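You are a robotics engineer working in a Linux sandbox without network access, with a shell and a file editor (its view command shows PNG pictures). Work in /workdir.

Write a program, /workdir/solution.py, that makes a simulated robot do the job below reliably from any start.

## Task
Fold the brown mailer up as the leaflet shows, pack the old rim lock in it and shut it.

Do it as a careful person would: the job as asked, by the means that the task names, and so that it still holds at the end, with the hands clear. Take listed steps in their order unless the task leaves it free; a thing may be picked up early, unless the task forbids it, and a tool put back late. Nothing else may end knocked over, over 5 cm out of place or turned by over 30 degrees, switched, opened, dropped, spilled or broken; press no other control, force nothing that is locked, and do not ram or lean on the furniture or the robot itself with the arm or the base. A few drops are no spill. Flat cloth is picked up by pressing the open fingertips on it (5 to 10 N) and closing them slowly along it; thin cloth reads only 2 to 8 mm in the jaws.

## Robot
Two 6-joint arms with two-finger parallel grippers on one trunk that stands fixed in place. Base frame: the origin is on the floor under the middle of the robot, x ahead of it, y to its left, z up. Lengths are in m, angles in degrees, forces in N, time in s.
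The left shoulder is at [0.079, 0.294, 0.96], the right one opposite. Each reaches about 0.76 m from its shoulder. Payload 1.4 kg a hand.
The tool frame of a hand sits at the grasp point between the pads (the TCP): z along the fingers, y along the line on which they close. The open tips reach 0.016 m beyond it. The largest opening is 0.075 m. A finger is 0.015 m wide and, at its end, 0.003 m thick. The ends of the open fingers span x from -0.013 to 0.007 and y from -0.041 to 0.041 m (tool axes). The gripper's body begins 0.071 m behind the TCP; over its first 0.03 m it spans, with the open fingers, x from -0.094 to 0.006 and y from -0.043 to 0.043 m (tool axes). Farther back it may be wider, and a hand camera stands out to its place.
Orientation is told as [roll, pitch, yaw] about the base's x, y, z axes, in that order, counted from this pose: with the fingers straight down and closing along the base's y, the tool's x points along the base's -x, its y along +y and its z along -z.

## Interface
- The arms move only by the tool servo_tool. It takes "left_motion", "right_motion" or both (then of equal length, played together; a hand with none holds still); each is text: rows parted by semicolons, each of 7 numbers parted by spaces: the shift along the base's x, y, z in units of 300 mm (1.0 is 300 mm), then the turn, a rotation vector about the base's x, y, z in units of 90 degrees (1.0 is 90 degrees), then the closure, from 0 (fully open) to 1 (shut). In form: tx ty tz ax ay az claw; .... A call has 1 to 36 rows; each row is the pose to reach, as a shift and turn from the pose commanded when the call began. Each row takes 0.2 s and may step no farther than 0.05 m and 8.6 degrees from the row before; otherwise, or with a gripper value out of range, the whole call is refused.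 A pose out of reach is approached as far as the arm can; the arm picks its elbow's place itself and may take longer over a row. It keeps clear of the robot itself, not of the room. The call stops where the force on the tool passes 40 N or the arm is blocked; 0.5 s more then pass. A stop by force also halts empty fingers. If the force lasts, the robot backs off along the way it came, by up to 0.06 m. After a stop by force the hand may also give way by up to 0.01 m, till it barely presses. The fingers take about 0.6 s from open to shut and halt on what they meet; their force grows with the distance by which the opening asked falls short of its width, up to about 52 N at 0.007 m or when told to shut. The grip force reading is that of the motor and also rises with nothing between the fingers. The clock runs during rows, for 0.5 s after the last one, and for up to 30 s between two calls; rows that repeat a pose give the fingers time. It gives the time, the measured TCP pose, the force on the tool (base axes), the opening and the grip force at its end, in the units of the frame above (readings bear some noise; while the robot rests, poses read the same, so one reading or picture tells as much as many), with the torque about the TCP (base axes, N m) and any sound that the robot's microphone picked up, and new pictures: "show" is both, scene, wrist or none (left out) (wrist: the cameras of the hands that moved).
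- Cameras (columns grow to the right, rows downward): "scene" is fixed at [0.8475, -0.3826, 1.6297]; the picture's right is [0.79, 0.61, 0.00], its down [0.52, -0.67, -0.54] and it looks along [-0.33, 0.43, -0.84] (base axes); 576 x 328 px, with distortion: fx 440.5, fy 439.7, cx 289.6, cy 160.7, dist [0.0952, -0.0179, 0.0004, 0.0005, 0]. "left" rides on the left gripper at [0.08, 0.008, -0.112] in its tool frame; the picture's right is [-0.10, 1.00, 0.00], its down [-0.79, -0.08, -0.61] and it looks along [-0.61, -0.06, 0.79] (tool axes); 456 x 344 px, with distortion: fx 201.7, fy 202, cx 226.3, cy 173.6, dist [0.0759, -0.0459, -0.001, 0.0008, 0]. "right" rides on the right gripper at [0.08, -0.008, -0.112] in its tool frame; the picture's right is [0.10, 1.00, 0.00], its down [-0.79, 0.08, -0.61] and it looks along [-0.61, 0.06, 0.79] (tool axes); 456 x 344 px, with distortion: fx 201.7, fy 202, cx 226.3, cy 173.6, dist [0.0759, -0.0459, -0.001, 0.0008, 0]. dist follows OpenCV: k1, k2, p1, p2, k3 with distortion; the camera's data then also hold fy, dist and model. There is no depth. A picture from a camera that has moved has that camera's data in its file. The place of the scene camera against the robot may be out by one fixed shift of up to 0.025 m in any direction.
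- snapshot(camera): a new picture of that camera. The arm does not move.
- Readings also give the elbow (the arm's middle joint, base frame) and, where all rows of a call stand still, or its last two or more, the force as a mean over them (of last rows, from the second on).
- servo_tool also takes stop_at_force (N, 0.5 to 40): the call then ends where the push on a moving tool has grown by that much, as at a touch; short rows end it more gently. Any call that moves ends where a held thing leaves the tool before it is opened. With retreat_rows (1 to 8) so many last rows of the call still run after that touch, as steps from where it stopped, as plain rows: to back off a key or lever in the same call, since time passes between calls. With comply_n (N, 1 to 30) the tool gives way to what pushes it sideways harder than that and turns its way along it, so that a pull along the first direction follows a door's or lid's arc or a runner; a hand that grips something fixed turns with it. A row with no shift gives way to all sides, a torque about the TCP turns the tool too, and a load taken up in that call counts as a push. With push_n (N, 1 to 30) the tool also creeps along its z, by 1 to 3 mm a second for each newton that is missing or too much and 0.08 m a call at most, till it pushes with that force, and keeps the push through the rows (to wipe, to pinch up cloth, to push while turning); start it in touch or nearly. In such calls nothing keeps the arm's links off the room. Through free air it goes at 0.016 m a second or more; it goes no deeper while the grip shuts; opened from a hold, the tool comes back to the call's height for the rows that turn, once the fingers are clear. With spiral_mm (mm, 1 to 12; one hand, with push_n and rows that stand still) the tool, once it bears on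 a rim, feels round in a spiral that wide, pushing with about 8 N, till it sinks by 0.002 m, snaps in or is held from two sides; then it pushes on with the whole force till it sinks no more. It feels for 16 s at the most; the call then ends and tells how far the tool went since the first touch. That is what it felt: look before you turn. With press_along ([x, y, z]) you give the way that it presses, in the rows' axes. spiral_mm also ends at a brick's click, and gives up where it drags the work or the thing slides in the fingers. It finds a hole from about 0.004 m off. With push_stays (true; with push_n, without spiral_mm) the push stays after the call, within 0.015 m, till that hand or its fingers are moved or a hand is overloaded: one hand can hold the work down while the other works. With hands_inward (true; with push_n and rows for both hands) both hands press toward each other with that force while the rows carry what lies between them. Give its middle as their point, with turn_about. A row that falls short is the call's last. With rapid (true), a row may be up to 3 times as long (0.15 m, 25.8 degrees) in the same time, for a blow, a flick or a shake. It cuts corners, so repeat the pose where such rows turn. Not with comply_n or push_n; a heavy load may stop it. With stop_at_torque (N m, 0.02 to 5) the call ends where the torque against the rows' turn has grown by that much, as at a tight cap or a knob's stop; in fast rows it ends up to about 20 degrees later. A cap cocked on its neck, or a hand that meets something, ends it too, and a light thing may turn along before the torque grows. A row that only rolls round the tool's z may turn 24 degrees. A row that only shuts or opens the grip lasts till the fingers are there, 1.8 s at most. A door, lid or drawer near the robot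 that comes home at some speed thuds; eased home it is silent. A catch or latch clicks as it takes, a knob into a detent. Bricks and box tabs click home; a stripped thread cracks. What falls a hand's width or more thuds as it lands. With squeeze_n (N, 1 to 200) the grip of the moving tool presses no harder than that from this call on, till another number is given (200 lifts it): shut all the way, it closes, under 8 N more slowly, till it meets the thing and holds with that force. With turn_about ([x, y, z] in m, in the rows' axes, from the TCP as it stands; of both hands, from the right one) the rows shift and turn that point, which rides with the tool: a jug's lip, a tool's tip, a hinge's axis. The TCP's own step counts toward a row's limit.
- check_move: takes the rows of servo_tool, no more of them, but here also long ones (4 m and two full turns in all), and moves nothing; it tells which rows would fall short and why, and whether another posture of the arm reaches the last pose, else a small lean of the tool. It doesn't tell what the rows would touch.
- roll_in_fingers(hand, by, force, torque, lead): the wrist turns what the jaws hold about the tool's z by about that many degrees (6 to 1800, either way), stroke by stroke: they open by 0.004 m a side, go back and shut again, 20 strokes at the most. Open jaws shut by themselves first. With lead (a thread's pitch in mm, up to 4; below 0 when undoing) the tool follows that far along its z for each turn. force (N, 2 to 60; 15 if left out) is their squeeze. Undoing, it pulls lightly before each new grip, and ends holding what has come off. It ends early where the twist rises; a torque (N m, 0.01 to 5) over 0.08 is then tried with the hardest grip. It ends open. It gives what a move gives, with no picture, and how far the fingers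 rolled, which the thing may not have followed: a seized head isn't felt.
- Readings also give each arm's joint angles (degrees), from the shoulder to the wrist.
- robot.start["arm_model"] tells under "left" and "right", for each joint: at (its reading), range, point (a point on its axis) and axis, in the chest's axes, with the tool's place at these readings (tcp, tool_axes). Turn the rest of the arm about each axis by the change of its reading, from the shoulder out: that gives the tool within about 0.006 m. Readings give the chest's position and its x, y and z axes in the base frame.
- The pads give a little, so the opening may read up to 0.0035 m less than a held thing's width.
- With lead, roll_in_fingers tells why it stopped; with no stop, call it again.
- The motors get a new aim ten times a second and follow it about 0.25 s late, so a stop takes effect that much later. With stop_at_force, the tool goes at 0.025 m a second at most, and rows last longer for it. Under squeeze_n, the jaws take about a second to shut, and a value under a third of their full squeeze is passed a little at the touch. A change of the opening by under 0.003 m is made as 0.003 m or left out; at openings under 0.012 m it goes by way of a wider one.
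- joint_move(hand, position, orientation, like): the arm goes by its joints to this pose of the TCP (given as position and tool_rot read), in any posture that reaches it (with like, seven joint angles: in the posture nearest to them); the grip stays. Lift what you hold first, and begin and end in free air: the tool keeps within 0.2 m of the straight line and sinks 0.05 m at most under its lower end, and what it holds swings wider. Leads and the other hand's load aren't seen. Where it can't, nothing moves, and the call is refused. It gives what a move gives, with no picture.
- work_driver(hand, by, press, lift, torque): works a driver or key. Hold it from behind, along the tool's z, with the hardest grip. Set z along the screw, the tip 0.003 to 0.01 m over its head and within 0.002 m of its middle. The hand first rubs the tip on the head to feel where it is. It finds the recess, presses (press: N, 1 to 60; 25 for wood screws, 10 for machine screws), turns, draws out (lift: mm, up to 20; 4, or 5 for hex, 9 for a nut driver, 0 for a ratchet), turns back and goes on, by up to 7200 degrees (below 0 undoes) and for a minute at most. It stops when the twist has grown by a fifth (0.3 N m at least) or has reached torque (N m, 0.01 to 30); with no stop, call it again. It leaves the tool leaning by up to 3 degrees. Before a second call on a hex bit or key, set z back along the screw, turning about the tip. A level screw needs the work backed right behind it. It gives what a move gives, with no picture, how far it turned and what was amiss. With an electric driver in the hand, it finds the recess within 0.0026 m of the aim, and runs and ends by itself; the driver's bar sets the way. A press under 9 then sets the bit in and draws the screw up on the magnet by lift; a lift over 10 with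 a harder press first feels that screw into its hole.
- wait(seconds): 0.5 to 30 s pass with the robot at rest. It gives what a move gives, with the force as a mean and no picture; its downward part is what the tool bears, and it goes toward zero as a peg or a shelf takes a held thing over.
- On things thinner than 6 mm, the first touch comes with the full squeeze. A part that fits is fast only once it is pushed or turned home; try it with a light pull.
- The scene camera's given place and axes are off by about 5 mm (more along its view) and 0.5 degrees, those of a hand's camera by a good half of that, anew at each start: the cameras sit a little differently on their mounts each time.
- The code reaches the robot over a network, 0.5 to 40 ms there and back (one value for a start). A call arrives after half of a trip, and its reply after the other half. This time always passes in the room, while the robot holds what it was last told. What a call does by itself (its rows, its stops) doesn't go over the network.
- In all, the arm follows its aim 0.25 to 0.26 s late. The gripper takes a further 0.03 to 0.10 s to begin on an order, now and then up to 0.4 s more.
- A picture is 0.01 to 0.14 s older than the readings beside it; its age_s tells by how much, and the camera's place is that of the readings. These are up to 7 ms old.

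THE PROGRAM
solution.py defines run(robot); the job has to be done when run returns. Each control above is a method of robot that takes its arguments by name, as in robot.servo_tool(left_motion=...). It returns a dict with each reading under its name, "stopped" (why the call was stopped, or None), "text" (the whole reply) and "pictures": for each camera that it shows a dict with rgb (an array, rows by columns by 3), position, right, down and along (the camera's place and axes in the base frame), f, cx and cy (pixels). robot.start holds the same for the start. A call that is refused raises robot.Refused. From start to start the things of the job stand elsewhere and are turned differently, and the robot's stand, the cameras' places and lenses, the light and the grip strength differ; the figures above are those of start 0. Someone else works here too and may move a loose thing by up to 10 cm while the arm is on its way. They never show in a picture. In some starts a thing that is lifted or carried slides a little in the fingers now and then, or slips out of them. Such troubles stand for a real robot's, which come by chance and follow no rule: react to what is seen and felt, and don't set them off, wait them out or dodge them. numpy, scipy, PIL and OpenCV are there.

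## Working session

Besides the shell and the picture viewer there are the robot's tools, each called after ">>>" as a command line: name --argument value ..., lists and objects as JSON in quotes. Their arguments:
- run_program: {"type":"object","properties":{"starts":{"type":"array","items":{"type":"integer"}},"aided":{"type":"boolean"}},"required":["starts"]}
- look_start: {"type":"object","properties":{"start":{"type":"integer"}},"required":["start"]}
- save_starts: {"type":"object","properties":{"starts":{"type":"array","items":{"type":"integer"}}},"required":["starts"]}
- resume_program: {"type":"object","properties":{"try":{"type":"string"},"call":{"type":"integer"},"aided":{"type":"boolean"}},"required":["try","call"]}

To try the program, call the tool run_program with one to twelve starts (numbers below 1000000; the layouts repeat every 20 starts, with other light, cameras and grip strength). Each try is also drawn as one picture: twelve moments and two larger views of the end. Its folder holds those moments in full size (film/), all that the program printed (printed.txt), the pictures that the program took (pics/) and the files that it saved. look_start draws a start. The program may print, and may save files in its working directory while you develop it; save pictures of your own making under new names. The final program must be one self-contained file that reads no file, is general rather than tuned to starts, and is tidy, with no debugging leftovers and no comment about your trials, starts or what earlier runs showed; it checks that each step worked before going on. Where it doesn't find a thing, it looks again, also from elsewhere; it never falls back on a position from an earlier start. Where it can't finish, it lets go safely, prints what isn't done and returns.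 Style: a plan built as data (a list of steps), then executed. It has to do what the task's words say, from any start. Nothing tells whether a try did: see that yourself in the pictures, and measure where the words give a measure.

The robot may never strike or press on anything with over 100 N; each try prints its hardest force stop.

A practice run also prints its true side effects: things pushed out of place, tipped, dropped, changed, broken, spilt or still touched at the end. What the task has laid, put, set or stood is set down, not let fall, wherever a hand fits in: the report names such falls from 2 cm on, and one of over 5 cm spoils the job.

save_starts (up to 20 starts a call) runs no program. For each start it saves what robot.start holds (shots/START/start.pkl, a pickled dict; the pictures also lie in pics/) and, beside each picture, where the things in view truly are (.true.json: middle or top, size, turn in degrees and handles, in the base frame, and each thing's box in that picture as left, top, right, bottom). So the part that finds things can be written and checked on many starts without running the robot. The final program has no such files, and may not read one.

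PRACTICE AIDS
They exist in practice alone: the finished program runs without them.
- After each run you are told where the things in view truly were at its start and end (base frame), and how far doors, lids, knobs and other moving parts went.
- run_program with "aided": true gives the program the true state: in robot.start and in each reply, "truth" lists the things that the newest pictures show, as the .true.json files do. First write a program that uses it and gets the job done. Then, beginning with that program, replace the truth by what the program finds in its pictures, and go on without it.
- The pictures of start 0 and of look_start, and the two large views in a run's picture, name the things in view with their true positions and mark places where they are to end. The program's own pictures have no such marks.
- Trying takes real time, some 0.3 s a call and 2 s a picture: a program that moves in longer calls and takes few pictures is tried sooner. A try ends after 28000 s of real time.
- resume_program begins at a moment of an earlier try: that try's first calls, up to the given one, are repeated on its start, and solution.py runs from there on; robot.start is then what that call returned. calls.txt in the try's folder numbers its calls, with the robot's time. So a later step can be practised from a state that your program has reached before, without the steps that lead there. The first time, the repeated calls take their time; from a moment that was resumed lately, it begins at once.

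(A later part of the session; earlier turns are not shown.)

```bash
cd /workdir && cat src/plan.py src/moves.py
```

```text
# ---------------------------------------------------------------- planning

AMPLE, ENOUGH = 25.0, 8.0
STEPS, LEG = (0.025, 0.025, 15.0), 0.06
NEIGHBOURS = [(1, 0, 0), (-1, 0, 0), (0, 1, 0), (0, -1, 0), (0, 0, 1), (0, 0, -1)]
LENS, SIGHT = np.array([0.08, 0, -0.112]), np.array([-0.34, 0, 0.94])
GAZES = np.array([hand(camera, lean, toward) for camera in range(0, 360, 30) for lean in (0, 15, 30, 45)
                  for toward in range(0, 360 if lean else 1, 30)])


def footprint(*half):
    """Points on the table within an outline, of which one half is given in mm."""
    return spread(both(*half), 50) / 1000 + (0, 0, TABLE)


BASE = footprint((88, -49), (88, 49))
WHOLE = footprint((110, -97), (193, -45), (193, 45), (131, 80), (116, 173), (73, 236))
WALLED = footprint((131, -65), (193, -45), (193, 45), (131, 80))
TRAY = footprint((92, -55), (105, 90))


class Option:
    """One way for a hand to do its part: waypoints in the frame of a thing, and how much less it is liked.

    A hand that holds the mailer `keeps` some creases at these angles."""

    def __init__(self, ways, cost=0.0, **keeps):
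        self.ways, self.cost, self.keeps = ways, cost, keeps
        picks = np.unique(np.linspace(0, len(ways) - 1, 9).round().astype(int))
        hardest = [way.but(push=way.push + way.insist * unit(way.push)) for way in ways if way.stay]
        self.keys, self.below = [ways[k] for k in picks] + hardest, [way for way in ways if way.at[2] < 0]

    def mirror(self, x=1, y=1):
        return Option([way.mirror(x, y) for way in self.ways], self.cost)


class Grasp:
    """The options of each hand that takes part in sliding the mailer, and whether they can turn it.

    The mailer `follows` this share of the hands' way along x, along y and in yaw."""

    def __init__(self, hands, cost, turns=True, follows=(1, 1, 1)):
        self.hands = {arm: tuple(options) for arm, options in hands.items()}
        self.cost, self.turns, self.follows = cost, turns, follows


def smoothed(route):
    """The poses of a route with its corners rounded."""
    route = np.array(route)
    route[:, 2] = np.unwrap(route[:, 2], period=360)
    for _ in range(3):
        route[1:-1] = (route[:-2] + 2 * route[1:-1] + route[2:]) / 4
    return route


def off_line(points, a, b):
    """How far points lie from the line of sight from a to b."""
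    along = np.clip(((points - a) * (b - a)).sum(-1, keepdims=True) / ((b - a) ** 2).sum(-1, keepdims=True), 0, 1)
    return np.linalg.norm(points - a - along * (b - a), axis=-1)


def spare(arm, ways, poses, card):
    """Room in mm between an arm at these waypoints, with what it may hold, and the mailer at each of the poses."""
    at = (limbs(arm, *stack(ways)) - (poses * (1, 1, 0))[:, None, None]) @ spin(2, poses[:, 2])[:, None]
    gaps = cKDTree(card).query(at, distance_upper_bound=0.1)[0] - np.maximum(RADII, 0.055)
    return np.minimum(1000 * gaps.min((1, 2)), AMPLE)


def bettered(best, *columns):
    """Row by row the better of two tables, whose first column is the score."""
    rows = np.column_stack(np.broadcast_arrays(*columns))
    return np.where(rows[:, :1] > best[:, :1], rows, best)


class Planner:
    """Finds where the mailer must lie, and which hand does what, for a step to be within reach."""

    def __init__(self, edge, blocks):
        self.edge, self.blocks = edge, blocks

    def inside(self, points):
        """How far points lie from the table's edge, in mm."""
        return 1000 * (points[..., :2] @ self.edge[:2] - self.edge[2])

    def toll(self, poses, shape):
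        """How much it is disliked that the mailer lies near other things, under the robot or over the table's edge."""
        points, over = placed(shape, poses), -self.inside(placed(BASE, poses)).min(-1)
        gaps = [1000 * block.distance(points).min(-1) for block in self.blocks] + [1000 * points[..., 0].min(-1) - 100]
        toll = np.maximum(15 - np.array(gaps), 0).sum(0) / 2 + np.maximum(over + 5, 0) / 10
        return toll + np.maximum(over - 40, 0) + np.maximum(45 - self.inside(points.mean(1)), 0)

    def grid(self, pose):
        """Poses all over the reachable table, with `pose` among them, and its index."""
        lines = [at + step * np.arange(math.ceil((low - at) / step), math.ceil((high - at) / step))
                 for at, step, low, high in zip(pose, STEPS, np.minimum(pose, (0.22, -0.25, pose[2] - 180)),
                                                np.maximum(pose + 1e-6, (0.6, 0.46, pose[2] + 179)))]
        index = tuple(np.abs(line - at).argmin() for line, at in zip(lines, pose))
        return np.stack(np.meshgrid(*lines, indexing='ij'), -1), index

    def trips(self, pose, shape, grasps, most=180):
        """The poses that the mailer can be slid to, what that costs, and a function that gives a trip's first leg."""
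        grid, start = self.grid(pose)
        poses = grid.reshape(-1, 3)
        tolls = self.toll(poses, shape)
        near = np.flatnonzero((tolls < 10 + tolls.reshape(grid.shape[:3])[start]) & (np.abs(poses[:, 2] - pose[2]) <= most))
        best = functools.cache(lambda arm, options: self.holds(arm, options, poses[near]).max(0))
        margins = np.array([np.min([best(*pair) for pair in grasp.hands.items()], 0) for grasp in grasps])
        toll = np.full((len(grasps), len(poses)), np.inf, np.float32)
        toll[:, near] = np.where(margins > 0, 0.5 + np.maximum(15 - margins, 0) / 5 + tolls[near] / 2, np.inf)
        toll = toll.reshape(-1, *grid.shape[:3])
        change, turning = np.array([(6 + grasp.cost, 0 if grasp.turns else np.inf) for grasp in grasps],
                                   np.float32).T[..., None, None, None]
        change = np.where(np.isfinite(toll), change, np.inf)
        cost, loose = np.full_like(toll, np.inf), np.full(grid.shape[:3], np.inf, np.float32)
        loose[start] = 0
        for _ in range(80):
            wide = np.pad(cost, ((0, 0), (1, 1), (1, 1), (0, 0)), constant_values=np.inf)
            before = np.minimum.reduce([wide[:, 2:, 1:-1], wide[:, :-2, 1:-1], wide[:, 1:-1, 2:], wide[:, 1:-1, :-2],
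                                        np.roll(cost, 1, 3) + turning, np.roll(cost, -1, 3) + turning, loose + change])
            if np.array_equal(cost, before + toll):
                break
            cost = before + toll
            loose = np.minimum(loose, cost.min(0))

        def first_leg(index, goal):
            at = np.unravel_index(index, loose.shape)
            while True:
                k, route = cost[(slice(None), *at)].argmin(), [goal]
                while True:
                    steps = [(at[0] + i, at[1] + j, (at[2] + n) % loose.shape[2]) for i, j, n in NEIGHBOURS
                             if 0 <= at[0] + i < loose.shape[0] and 0 <= at[1] + j < loose.shape[1]
                             and (grasps[k].turns or not n)]
                    step = min(steps, key=lambda entry: cost[k][entry])
                    if loose[at] + change[k][at] <= cost[k][step]:
                        break
                    at = step
                    route.insert(0, grid[at])
                if at == start:
                    return self.along(grasps[k], smoothed([pose, *(route[1:] or route)]))
                goal = grid[at]

        return poses, cost.min(0).ravel(), first_leg

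    def along(self, grasp, route):
        """The options of a grasp that take the mailer farthest along a route, the hands' route, and where it gets to."""
        route[:, 2] = route[:, 2] if grasp.turns else route[0, 2]
        route = np.array([np.interp(np.arange(0, len(route) - 0.9, 0.5), range(len(route)), line) for line in route.T]).T
        led = route[0] + (route - route[0]) / grasp.follows
        tips = [options[0].ways[-1].point for options in grasp.hands.values()]
        slip = 1000 * np.linalg.norm(placed(tips, led) - placed(tips, route), axis=-1).max(-1)
        holds = [[(option, margins) for option, margins in zip(options, self.holds(arm, options, led))]
                 for arm, options in grasp.hands.items()]
        ranked = []
        for options, margins in (zip(*choice) for choice in itertools.product(*holds)):
            least = np.where(slip < 36, np.min(margins, 0), -99)
            if len(options) > 1 and least[0] > -5:
                ends = (stack(option.ways[::3], led) for option in options)
                least = np.minimum(least, arms_apart(*ends).min(-1))
            least = np.minimum.accumulate(np.minimum(least, AMPLE))
            ranked.append((5 * (least > 0).sum() + least.mean() - sum(option.cost for option in options), options, least))
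        _, options, least = max(ranked, key=lambda entry: entry[0])
        last = max((least > -3).sum() - 1, 1)
        return dict(zip(grasp.hands, options)), led[last:0:-2][::-1], route[last]

    def margins(self, arm, options, poses):
        near = np.hypot(poses[:, 0] - 0.06, poses[:, 1] - 0.3 * SIDE[arm]) < 0.8
        margins = np.full((len(options), len(poses)), -99.0)
        if near.any():
            margins[:, near] = [np.minimum(room(arm, option.keys + option.below, poses[near], self.blocks),
                                           self.off_edge(option.below, poses[near])) for option in options]
        return margins

    def off_edge(self, ways, poses):
        """Room in mm between the table's edge and fingers that reach below the table top."""
        if not ways:
            return np.inf
        at = placed(balls(HULL[:2], *stack(ways)).reshape(-1, 3), poses)
        out = -self.inside(at)
        return (np.hypot(np.maximum(out, 0), 1000 * np.maximum(at[..., 2] - TABLE, 0)) - np.tile((15, 20), len(ways))).min(-1)

    def holds(self, arm, options, poses):
        """Like `margins`, but fingers that press down must also be over the table."""
        ends = [option.ways[-1] for option in options]
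        over = self.inside(placed([way.point for way in ends], poses)).T
        return np.minimum(self.margins(arm, options, poses), over - [[way.gap / 2 if way.push[2] else -99] for way in ends])

    def rank(self, work, hold, poses):
        """For each pose the best (score, margin, working arm, its option, the other arm's option if it holds)."""
        best = np.full((len(poses), 5), -999.0)
        clear = np.array([[apart(stack(a.keys), stack(b.ways[-1:])).min() + 5 for b in hold] or [AMPLE] for a in work])
        cost = np.add.outer([a.cost for a in work], [b.cost for b in hold] or [0])
        for side, arm in enumerate(SIDE):
            one = self.margins(arm, work, poses)
            two = self.holds(OTHER[arm], hold, poses) if hold else [AMPLE]
            for i, j in itertools.product(range(len(work)), range(len(two))):
                least = np.minimum(np.minimum(one[i], two[j]), min(clear[i, j], AMPLE))
                some = np.flatnonzero((least - cost[i, j] > best[:, 0]) & (least > -5))
                least = least[some]
                if hold and len(some):
                    ends = stack(work[i].keys[::2], poses[some]), stack(hold[j].ways[-1:], poses[some])
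                    least = np.minimum(least, arms_apart(*ends[::SIDE[arm]]).min(-1) + 5)
                best[some] = bettered(best[some], least - cost[i, j], least, side, i, j)
        return best

    def rank_transfer(self, takes, source, puts, poses, card):
        """Like `rank`, for one hand that takes a thing at `source` and puts it down, held alike, in the mailer."""
        best = np.full((len(poses), 5), -999.0)
        for (side, arm), (j, take) in itertools.product(enumerate(SIDE), enumerate(takes)):
            reach = min(room(arm, take.ways, source, self.blocks)[0], AMPLE)
            if reach > -5:
                clear = np.minimum(spare(arm, [way.on(source) for way in take.ways[::2]], poses, card), reach)
                for i in (j, j ^ 1):
                    least = np.minimum(room(arm, puts[i].ways, poses, self.blocks), clear)
                    best = bettered(best, least - take.cost, least, side, i, j)
        return best

    def rank_drag(self, options, source, goal, poses, card):
        """Like `rank`, for one hand that drags a thing from `source` to `goal`, clear of the mailer."""
        best, ends = np.full((len(poses), 5), -999.0), np.array([source, source + LEG * unit(goal - source)])
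        reach = np.array([self.margins(arm, options, ends).min(-1) for arm in SIDE])
        for side, i in np.argwhere(reach >= min(reach.max() - 3, AMPLE)):
            ways = [options[i].ways[2].on(pose) for pose in np.linspace(source, goal, 3)]
            least = spare(list(SIDE)[side], ways, poses, card) + min(reach[side, i] + 10, 0) * 99
            best = bettered(best, least - options[i].cost, least, side, i, 0)
        return best

    def aside(self, grasps, source, poses, card):
        """The arm, the grasp and the pose with which a thing is put well away from where it lies and from the mailer."""
        spots, best = poses * (1, 1, 0) + (0, 0, TABLE), (0, None, None, None)
        gaps = [block.distance(spots) for block in self.blocks] + [self.inside(spots) / 1000, poses[:, 0] - 0.2]
        gaps += [cKDTree(card).query(spots)[0], np.linalg.norm((poses - source)[:, :2], axis=1)]
        for arm in SIDE if len(poses) else ():
            reach = np.minimum(self.margins(arm, grasps, poses), self.margins(arm, grasps, source[None]))
            score = np.where(reach > 0, 1000 * np.min(gaps, 0) - 90 + np.minimum(reach, AMPLE), 0)
            k, index = np.unravel_index(score.argmax(), score.shape)
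            best = max(best, (score.max(), arm, grasps[k], poses[index]), key=lambda entry: entry[0])
        return best[1:]

    def clearance(self, arm, q, other, card):
        """Room in mm round an arm with joint angles q, given the other hand's pose and points on the mailer."""
        tcp, axes = forward(arm, q)[:2]
        at = limbs(arm, tcp, axes)
        gaps = [block.distance(at) for block in self.blocks]
        gaps += [np.where(self.inside(at) > -60, at[..., 2] - TABLE, 1), card.query(at, distance_upper_bound=0.2)[0]]
        return np.minimum.reduce([1000 * (np.min(gaps, 0) - RADII).min(-1), 3 * margin(arm, tcp, axes) + 6,
                                  arms_apart(*((tcp, axes), other)[::SIDE[arm]]) - 25])

    def route(self, arm, a, b, other, card):
        """Joint angles along a free way from a to b, and the least room on it."""
        card, random, t = cKDTree(card), np.random.default_rng(0), np.linspace(0, 1, 25)[:, None]
        shapes = np.stack([3 * t * (1 - t) ** 2, 3 * t * t * (1 - t)])
        allowance = np.maximum(35 - self.clearance(arm, np.array([a, b]), other, card), 0) * np.hstack([1 - t, t]) ** 6
        bends, best = np.zeros((1, 2, 1, 6)), (-np.inf,)
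        for scatter in (30, 30, 20, 12, 6, 0):
            paths = a + (b - a) * t + (bends * shapes).sum(1)
            least = np.minimum(self.clearance(arm, paths, other, card) + allowance.sum(1), 30).min(-1)
            score = least - np.abs(np.diff(paths, axis=1)).sum((1, 2)) / 40
            k = score.argmax()
            best = max(best, (score[k], least[k], paths[k], bends[k]), key=lambda entry: entry[0])
            if best[1] >= 30 and not best[3].any():
                break
            bends = best[3] + random.normal(0, scatter, (120, 2, 1, 6))
        touch = arms_apart(*(forward(arm, best[2][6:])[:2], other)[::SIDE[arm]]).min()
        return best[2], min(best[1], 3 * touch + 12)

    def perches(self, arm, target, others, card, scene):
        """Joint angles with which the hand's camera sees a point, and how well each keeps out of the way."""
        axes, far = np.repeat(GAZES, 3, 0), np.tile([[0.31], [0.38], [0.45]], (len(GAZES), 1))
        tcp = target - far * (axes @ SIGHT) - axes @ LENS
        some = (margin(arm, tcp, axes) > 12) & ((axes @ SIGHT)[:, 2] < -0.55)
        tcp, axes, tall, card = tcp[some], axes[some], card[card[:, 2] > target[2] + 0.04], cKDTree(card)
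        q, lens = inverse(arm, tcp, axes)[0], (tcp + axes @ LENS)[:, None]
        least = np.min([self.clearance(arm, q, other, card) for other in zip(*others)], 0)
        sight = off_line(limbs(OTHER[arm], others[0][0], others[1][0]), lens, target).min(-1, initial=0.15)
        shade = off_line(limbs(arm, tcp, axes), scene, target).min(-1, initial=0.17)
        screen = off_line(tall, lens, target).min(-1, initial=0.05) * (target[2] == TABLE)
        score = 3 * np.minimum(least - 35, 0) + 200 * (sight + shade + 4 * screen) - np.maximum(q[:, 0] - 45, 0) / 2
        return q[least > 5], score[least > 5]


# ---------------------------------------------------------------- the hands' moves, in the mailer's frame

FLIPS = (1, -1)
SET = 6.0
SWEEPS = [(180, 45, 1, 15), (160, 45, 1, 0), (200, 45, 1, 30), (180, 45, -1, 30), (135, 45, 1, -15)]
SWEPT = (0, 35, 65, 95, 115, 132)


def lifted(way, by=70):
    return way.slack().by(0, 0, by)


def lift_edge(u, hinge, radius, angles, axes, moment=190, depth=10, insist=0):
    """The flat of the fingers carries the free edge of a panel up, as it turns about a crease along u."""
    return [Way((u, hinge - radius * c + depth, radius * s - 5 - 1.3 * depth), axes, np.array([0, s, c]) * moment / radius,
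                insist=insist) for c, s in zip(*cs(angles))]


def push_round(u, hinge, radius, angles, axes, moment=190, height=1.5, insist=0):
    """The fingertips push a panel round a crease along u."""
    return [Way((u, hinge - radius * c - 4 * s, height + radius * s - 4 * c), axes, np.array([0, s, c]) * moment / radius,
                insist=insist) for c, s in zip(*cs(angles))]


def eased(ways):
    """Back along these waypoints, just clear of the card as it springs after the fingers."""
    return [way.slack().by(*unit(way.push) * -8) for way in ways[::-1]]


def pin(way, force, cost, **keeps):
    return Option([lifted(way, 90), lifted(way, 12), way, way.but(push=(0, 0, -force))], cost, **keeps)


def press(places, v, force, toward, leans, sways=(10, 30, -15)):
    """Ways to pin the card to the table with the fingertips, their flat lying along the creases."""
    return [pin(Way((u, v, 3), blade(toward, lean, flip, sway)), force, abs(sway - 10) / 20 + k, base=0)
            for u in places for k, lean in enumerate(leans) for flip in FLIPS for sway in sways]


def fingertip(u, v):
    """Ways to press on a flat thing with the shut fingers, so that it follows the hand over the table."""
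    return [pin(Way((u, v, 3), hand(camera, sway, camera + 180)), 8, abs(sway - 15) / 10)
            for camera in range(0, 360, 45) for sway in (10, 25, 38, -15)]


def slides():
    """One hand only shifts the flat blank; it takes two, far apart, to turn it. It lags behind the fingers."""
    left, right, lid, middle = fingertip(-120, 0), fingertip(120, 0), fingertip(0, 160), fingertip(0, 0)
    pairs = (left, right), (lid, right), (left, lid), (lid, middle), (middle, lid)
    return ([Grasp({arm: options}, 2, False, (0.78, 0.78, 1)) for arm in SIDE for options in (middle, lid)]
            + [Grasp(dict(zip(SIDE, pair)), 2 + k, True, (0.75, 0.75, 0.62)) for k, pair in enumerate(pairs)])


def pinch(places, force=0, lowest=15, v=FRONT - 5):
    """Ways to take the front wall between the fingers and to hold it upright, pressing down with a force."""
    options = []
    for u, flip, (sway, z) in itertools.product(places, FLIPS, ((10, 15), (30, 15), (-10, 15), (-20, 28), (42, 28))):
        z = max(z, lowest)
        breadth = (48 - z) * np.tan(np.radians([-max(sway, 0), 45 - sway])) + (-7, 5)
        if np.abs(u + flip * breadth).max() < 74:
            way = Way((u, v, z), blade(90, 0, flip, sway))
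            wide, cost = way.but(gap=OPEN), abs(sway - 15) / 10 + (z - lowest) / 3
            options.append(Option([wide.by(0, 0, 90 - z), wide, way, way.but(push=(0, 0, -force))], cost, front=90))
    return options


def tows(lowest, v):
    return [Grasp({arm: [option]}, option.cost) for arm in SIDE for option in pinch((25, -25, 45, -45), 0, lowest, v)]


def front_grips(side, force=6):
    """Pinches that leave one side of the mailer free."""
    return pinch((-25 * side, -44 * side, -58 * side), force)


def tipped(way, side, angle=13):
    return way.slack().about((-END * side, 0, 0), (0, -angle * side, 0))


def tipping_grips(side):
    options = front_grips(side, 10)
    for option in options:
        option.keys.append(tipped(option.ways[-1], side))
    return options


def from_below(places):
    """The ways in under the front wall, where it overhangs the table's edge."""
    for u, lean, flip, sway in itertools.product(places, (45, 32), FLIPS, (10, 25, -10, -25, 40)):
        axes, cost = blade(90, lean, flip, sway), abs(sway - 10) / 20 + (45 - lean) / 2
        above = Way((u, -111, 50), blade(90, 20, flip, sway))
        yield u, [above, above.by(0, 0, -68), Way((u, -90, -20), axes)], axes, cost


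def break_back_crease(places):
    options = []
    for u, ways, axes, cost in from_below(places):
        up = lift_edge(u, BACK, 146.5, (10, 20, 31), axes) + lift_edge(u, BACK, 146.5, [44], axes, insist=3)
        options.append(Option(ways + up + eased(up[:3]) + [ways[0].by(0, 0, -35), ways[0]], cost))
    return options


def raise_front_wall(places):
    options = []
    for u, ways, axes, cost in from_below(places):
        over = push_round(u, FRONT, 37, (55, 75, 95, 115), axes, insist=7)
        ways += lift_edge(u, FRONT, 47.5, (10, 25), axes) + lift_edge(u, FRONT, 47.5, [42], axes, insist=5)
        ways += over[:-1] + [over[-1].but(stay=3)] + eased(over[:-1])
        options.append(Option(ways + [Way((u, -95, 35), axes), Way((u, -100, 70), axes)], cost))
    return options


def back_wall(places):
    """The fingers first swing the lid up by its edge, then come in low behind it and push the wall far past square."""
    options = []
    for u, lean, flip, sway in itertools.product(places, (45, 30), FLIPS, (10, 30, -15)):
        axes = blade(90, lean, flip, sway)
        low, up = Way((u, -260, 13), axes), push_round(u, FRONT, 165, (78, 95, 112), axes)
        over = push_round(u, FRONT, 38, (65, 90, 112, 132, 150, 166), axes, insist=16)
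        ways = [low.by(0, -5, 97), low, *lift_edge(u, FRONT, 185, (14, 30, 47, 62), axes), *up, *eased(up[:2])]
        ways += [low.by(0, 70, 110), low.by(0, 45, 0), low.by(0, 160, 3), *over[:-1], over[-1].but(stay=2 * SET)]
        ways += [*eased(over[2:5]), Way((u, -70, 60), axes), Way((u, -115, 110), axes), Way((u, -135, 210), axes)]
        options.append(Option(ways, (45 - lean) / 10 + abs(sway - 10) / 20).mirror(y=-1))
    return options


def sweep(axes, start, angles):
    """The shut fingers sweep a flap round an upright crease at the front right, far past square, so that it stays in."""
    ways = [Way(start, axes).by(50, 0, 60), Way(start, axes)]
    for angle, c, s in zip(angles, *cs(angles)):
        ways.append(Way((85 + 32 * c, FRONT + 32 * s, 16), axes, np.array([-s, c, 0]) * 1.5 * (angle > -10)))
    return ways[:-1] + [ways[-1].but(insist=4, stay=SET), ways[-2].slack().by(25, -5, 45), ways[-2].slack().by(80, 0, 85)]


def front_ear(side):
    shapes = SWEEPS + [(180, 30, 1, 15), (160, 30, 1, 0), (135, 30, 1, -15), (200, 30, 1, 22)]
    return [Option(sweep(blade(*shape), (112, -90, 16), (-45, *SWEPT)), k / 4).mirror(side) for k, shape in enumerate(shapes)]


def back_sweeps():
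    return [sweep(blade(*shape), (100, -108, 16), (-72, -40, *SWEPT)) for shape in SWEEPS + [(200, 45, -1, 15)]]


def back_ear(side):
    """The sweep bends the back wall outward, where its ears would prop the side walls, so it is pushed upright again."""
    options = []
    for k, ways in enumerate(back_sweeps()):
        behind, round_back = ways[1].but(at=(80, FRONT - 30, 16)), [way.slack() for way in ways[-4:2:-1]]
        against = behind.but(at=(78, FRONT - 5, 16), push=(0, 2.5, 0))
        options.append(Option(ways[:-2] + round_back + [behind, *[against] * 3, behind, ways[0]], k / 4).mirror(side, -1))
    return options


def side_wall(side):
    """The fingers raise a side flap, roll its inner wall over, and squeeze the two walls together."""
    options = []
    for lean, sway in itertools.product((45, 30), (30, 20, 40)):
        def axes(now):
            return blade(90, now, 1, sway)
        ways = [Way((-15, -235, 80), axes(lean)), Way((-15, -215, 7), axes(lean)), Way((-15, -163, 7), axes(lean))]
        ways += lift_edge(0, -END, 102, (35, 50, 65), axes(lean), 110, 18)
        ways += push_round(0, -END, 86, (80, 92), axes(30), 110)
        for way, gap in zip(push_round(0, -END, 38, (120, 150, 180), axes(20), 110, 49.7), (0, 30, 52)):
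            ways.append(way.but(gap=gap, finger=1))
        last = ways[-1]
        ways += [last.but(at=(0, -54, 36), axes=axes(10), push=(0, -2, -3)),
                 last.but(at=(0, -60, 20), axes=axes(0), push=(0, -2.5, -2))]
        ways.append(Way((0, -85, 24), axes(0)))
        options.append(Option([way.on((0, 0, 90)) for way in ways], (45 - lean) / 10 + abs(sway - 30) / 10).mirror(side))
        options[-1].keys.append(lifted(options[-1].ways[-1], 60))
    return options


def lock_grasp(flip, sway, floor=(0, 0, 0), gap=OPEN):
    """Down onto the lock from above, the fingers closing across its width."""
    way = Way(floor, blade(90, 0, flip, sway), gap=gap).by(0, 0, 4)
    return Option([way.by(0, 0, 75), way.by(0, 0, 30), way], abs(sway - 15) / 10)


def loaded(way):
    return way.but(gap=0, push=(0, 0, LOCK_WEIGHT))


def lid_pinch(places, force=6):
    """Ways to take the lid between the fingers from above and to hold it upright."""
    options = []
    for u, flip, sway in itertools.product(places, FLIPS, (10, 30, -10)):
        way = Way((u, BACK, 126), blade(90, 0, flip, sway))
        wide = way.by(0, 22, 0).but(gap=OPEN)
        options.append(Option([wide.by(0, 0, 85), wide, way, way.but(push=(0, 0, -force))], abs(sway - 15) / 10, lid=0))
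    return options


def wing(side):
    return [Option([way.by(-8, 0, 90).but(push=2 * way.push) for way in ways], k / 4).mirror(side, -1)
            for k, ways in enumerate(back_sweeps())]


def on_lid(lid, tuck, along, out):
    """The point `along` the tuck flap from its crease (below 0: along the lid) and `out` from its middle plane."""
    (c, s), (fc, fs) = cs(lid), cs(lid + tuck * (along > 0))
    return np.array([0, BACK - 95.5 * s - along * fs + out * fc, 49.5 + 95.5 * c + along * fc + out * fs])


def kink_tuck():
    """The fingers take the tuck flap and turn it forward, leaning the lid back."""
    options = []
    for flip, sway in itertools.product(FLIPS, (10, 25, -10, 40)):
        def at(lid, tuck, force=0):
            return Way(on_lid(lid, tuck, 10, 0), blade(90, lid + tuck, flip, sway), (0, 0, -force))
        wide, last = at(0, 0).but(gap=OPEN), at(-10, 66).but(gap=30)
        options.append(Option([wide.by(0, 0, 55), wide, at(0, 0), at(-10, 8, 3), at(-20, 45, 6), at(-24, 85, 7),
                               at(-26, 114, 7).but(insist=1, stay=3), at(-20, 90, 4), at(-10, 66), last,
                               last.by(*last.axes[:, 2] * -50)], abs(sway - 15) / 10))
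    return options


def shut_lid():
    """One finger brings the lid forward and the other folds the tuck flap. Astride both, they lead it in behind the front wall."""
    options = []
    for flip, sway in itertools.product(FLIPS, (10, 25, -10, 40)):
        def astride(lid, tuck, lean, inward=0.0, onward=0.0):
            point, (c, s), (fc, fs) = on_lid(lid, tuck, 30, 1.5), cs(lean), cs(tuck)
            push = inward * unit([0, BACK, 49.5] - point) + onward * unit(on_lid(lid + 1, tuck, 30, 1.5) - point)
            corner = 7.5 * abs(cs(sway)[1]) * np.array([0, s, -c])
            gap = (1.5 + 30 * fs - 1.5 * fc) / cs(lid - lean)[0]
            return Way(point - corner, blade(90, lean, flip, sway), push, gap, -flip, 4 * (tuck > 110))

        def behind(lid, lean, gap, force, depth=28):
            c, s = cs(lid)
            return Way(on_lid(lid, 0, -depth, 1.5), blade(90, lean, flip, sway), (0, -force * c, -force * s), gap, flip)
        first, last = behind(-24, -28, OPEN, 0, 8), behind(90, 0, 55, 0)
        ways = [first.by(0, 10, 50), first, behind(0, -28, OPEN, 0.5, 8), behind(20, -28, OPEN, 1.2, 7).but(insist=1.5),
                behind(20, -28, 38, 1.2, 7), astride(20, 70, -20, 0.3, 1.4), astride(21, 86, -14, 2.5, 1.6),
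                astride(22, 102, -9, 4, 1.7), astride(24, 118, -6, 3.8, 1.5), astride(32, 118, 2, 2.5, 2.8),
                astride(40, 118, 10, 1.5, 3.8), astride(50, 118, 20, 0.9, 4), astride(60, 118, 30, 0.5, 3.9),
                astride(70, 118, 40, 0.3, 3.1), behind(72, 5, 46, 3), behind(82, 0, 55, 4), behind(90, 0, 55, 6),
                last.by(0, 0, 25), last.by(0, 0, 80)]
        options.append(Option(ways, abs(sway - 15) / 10))
        options[-1].keys += ways[-6:-2]
    return options
```

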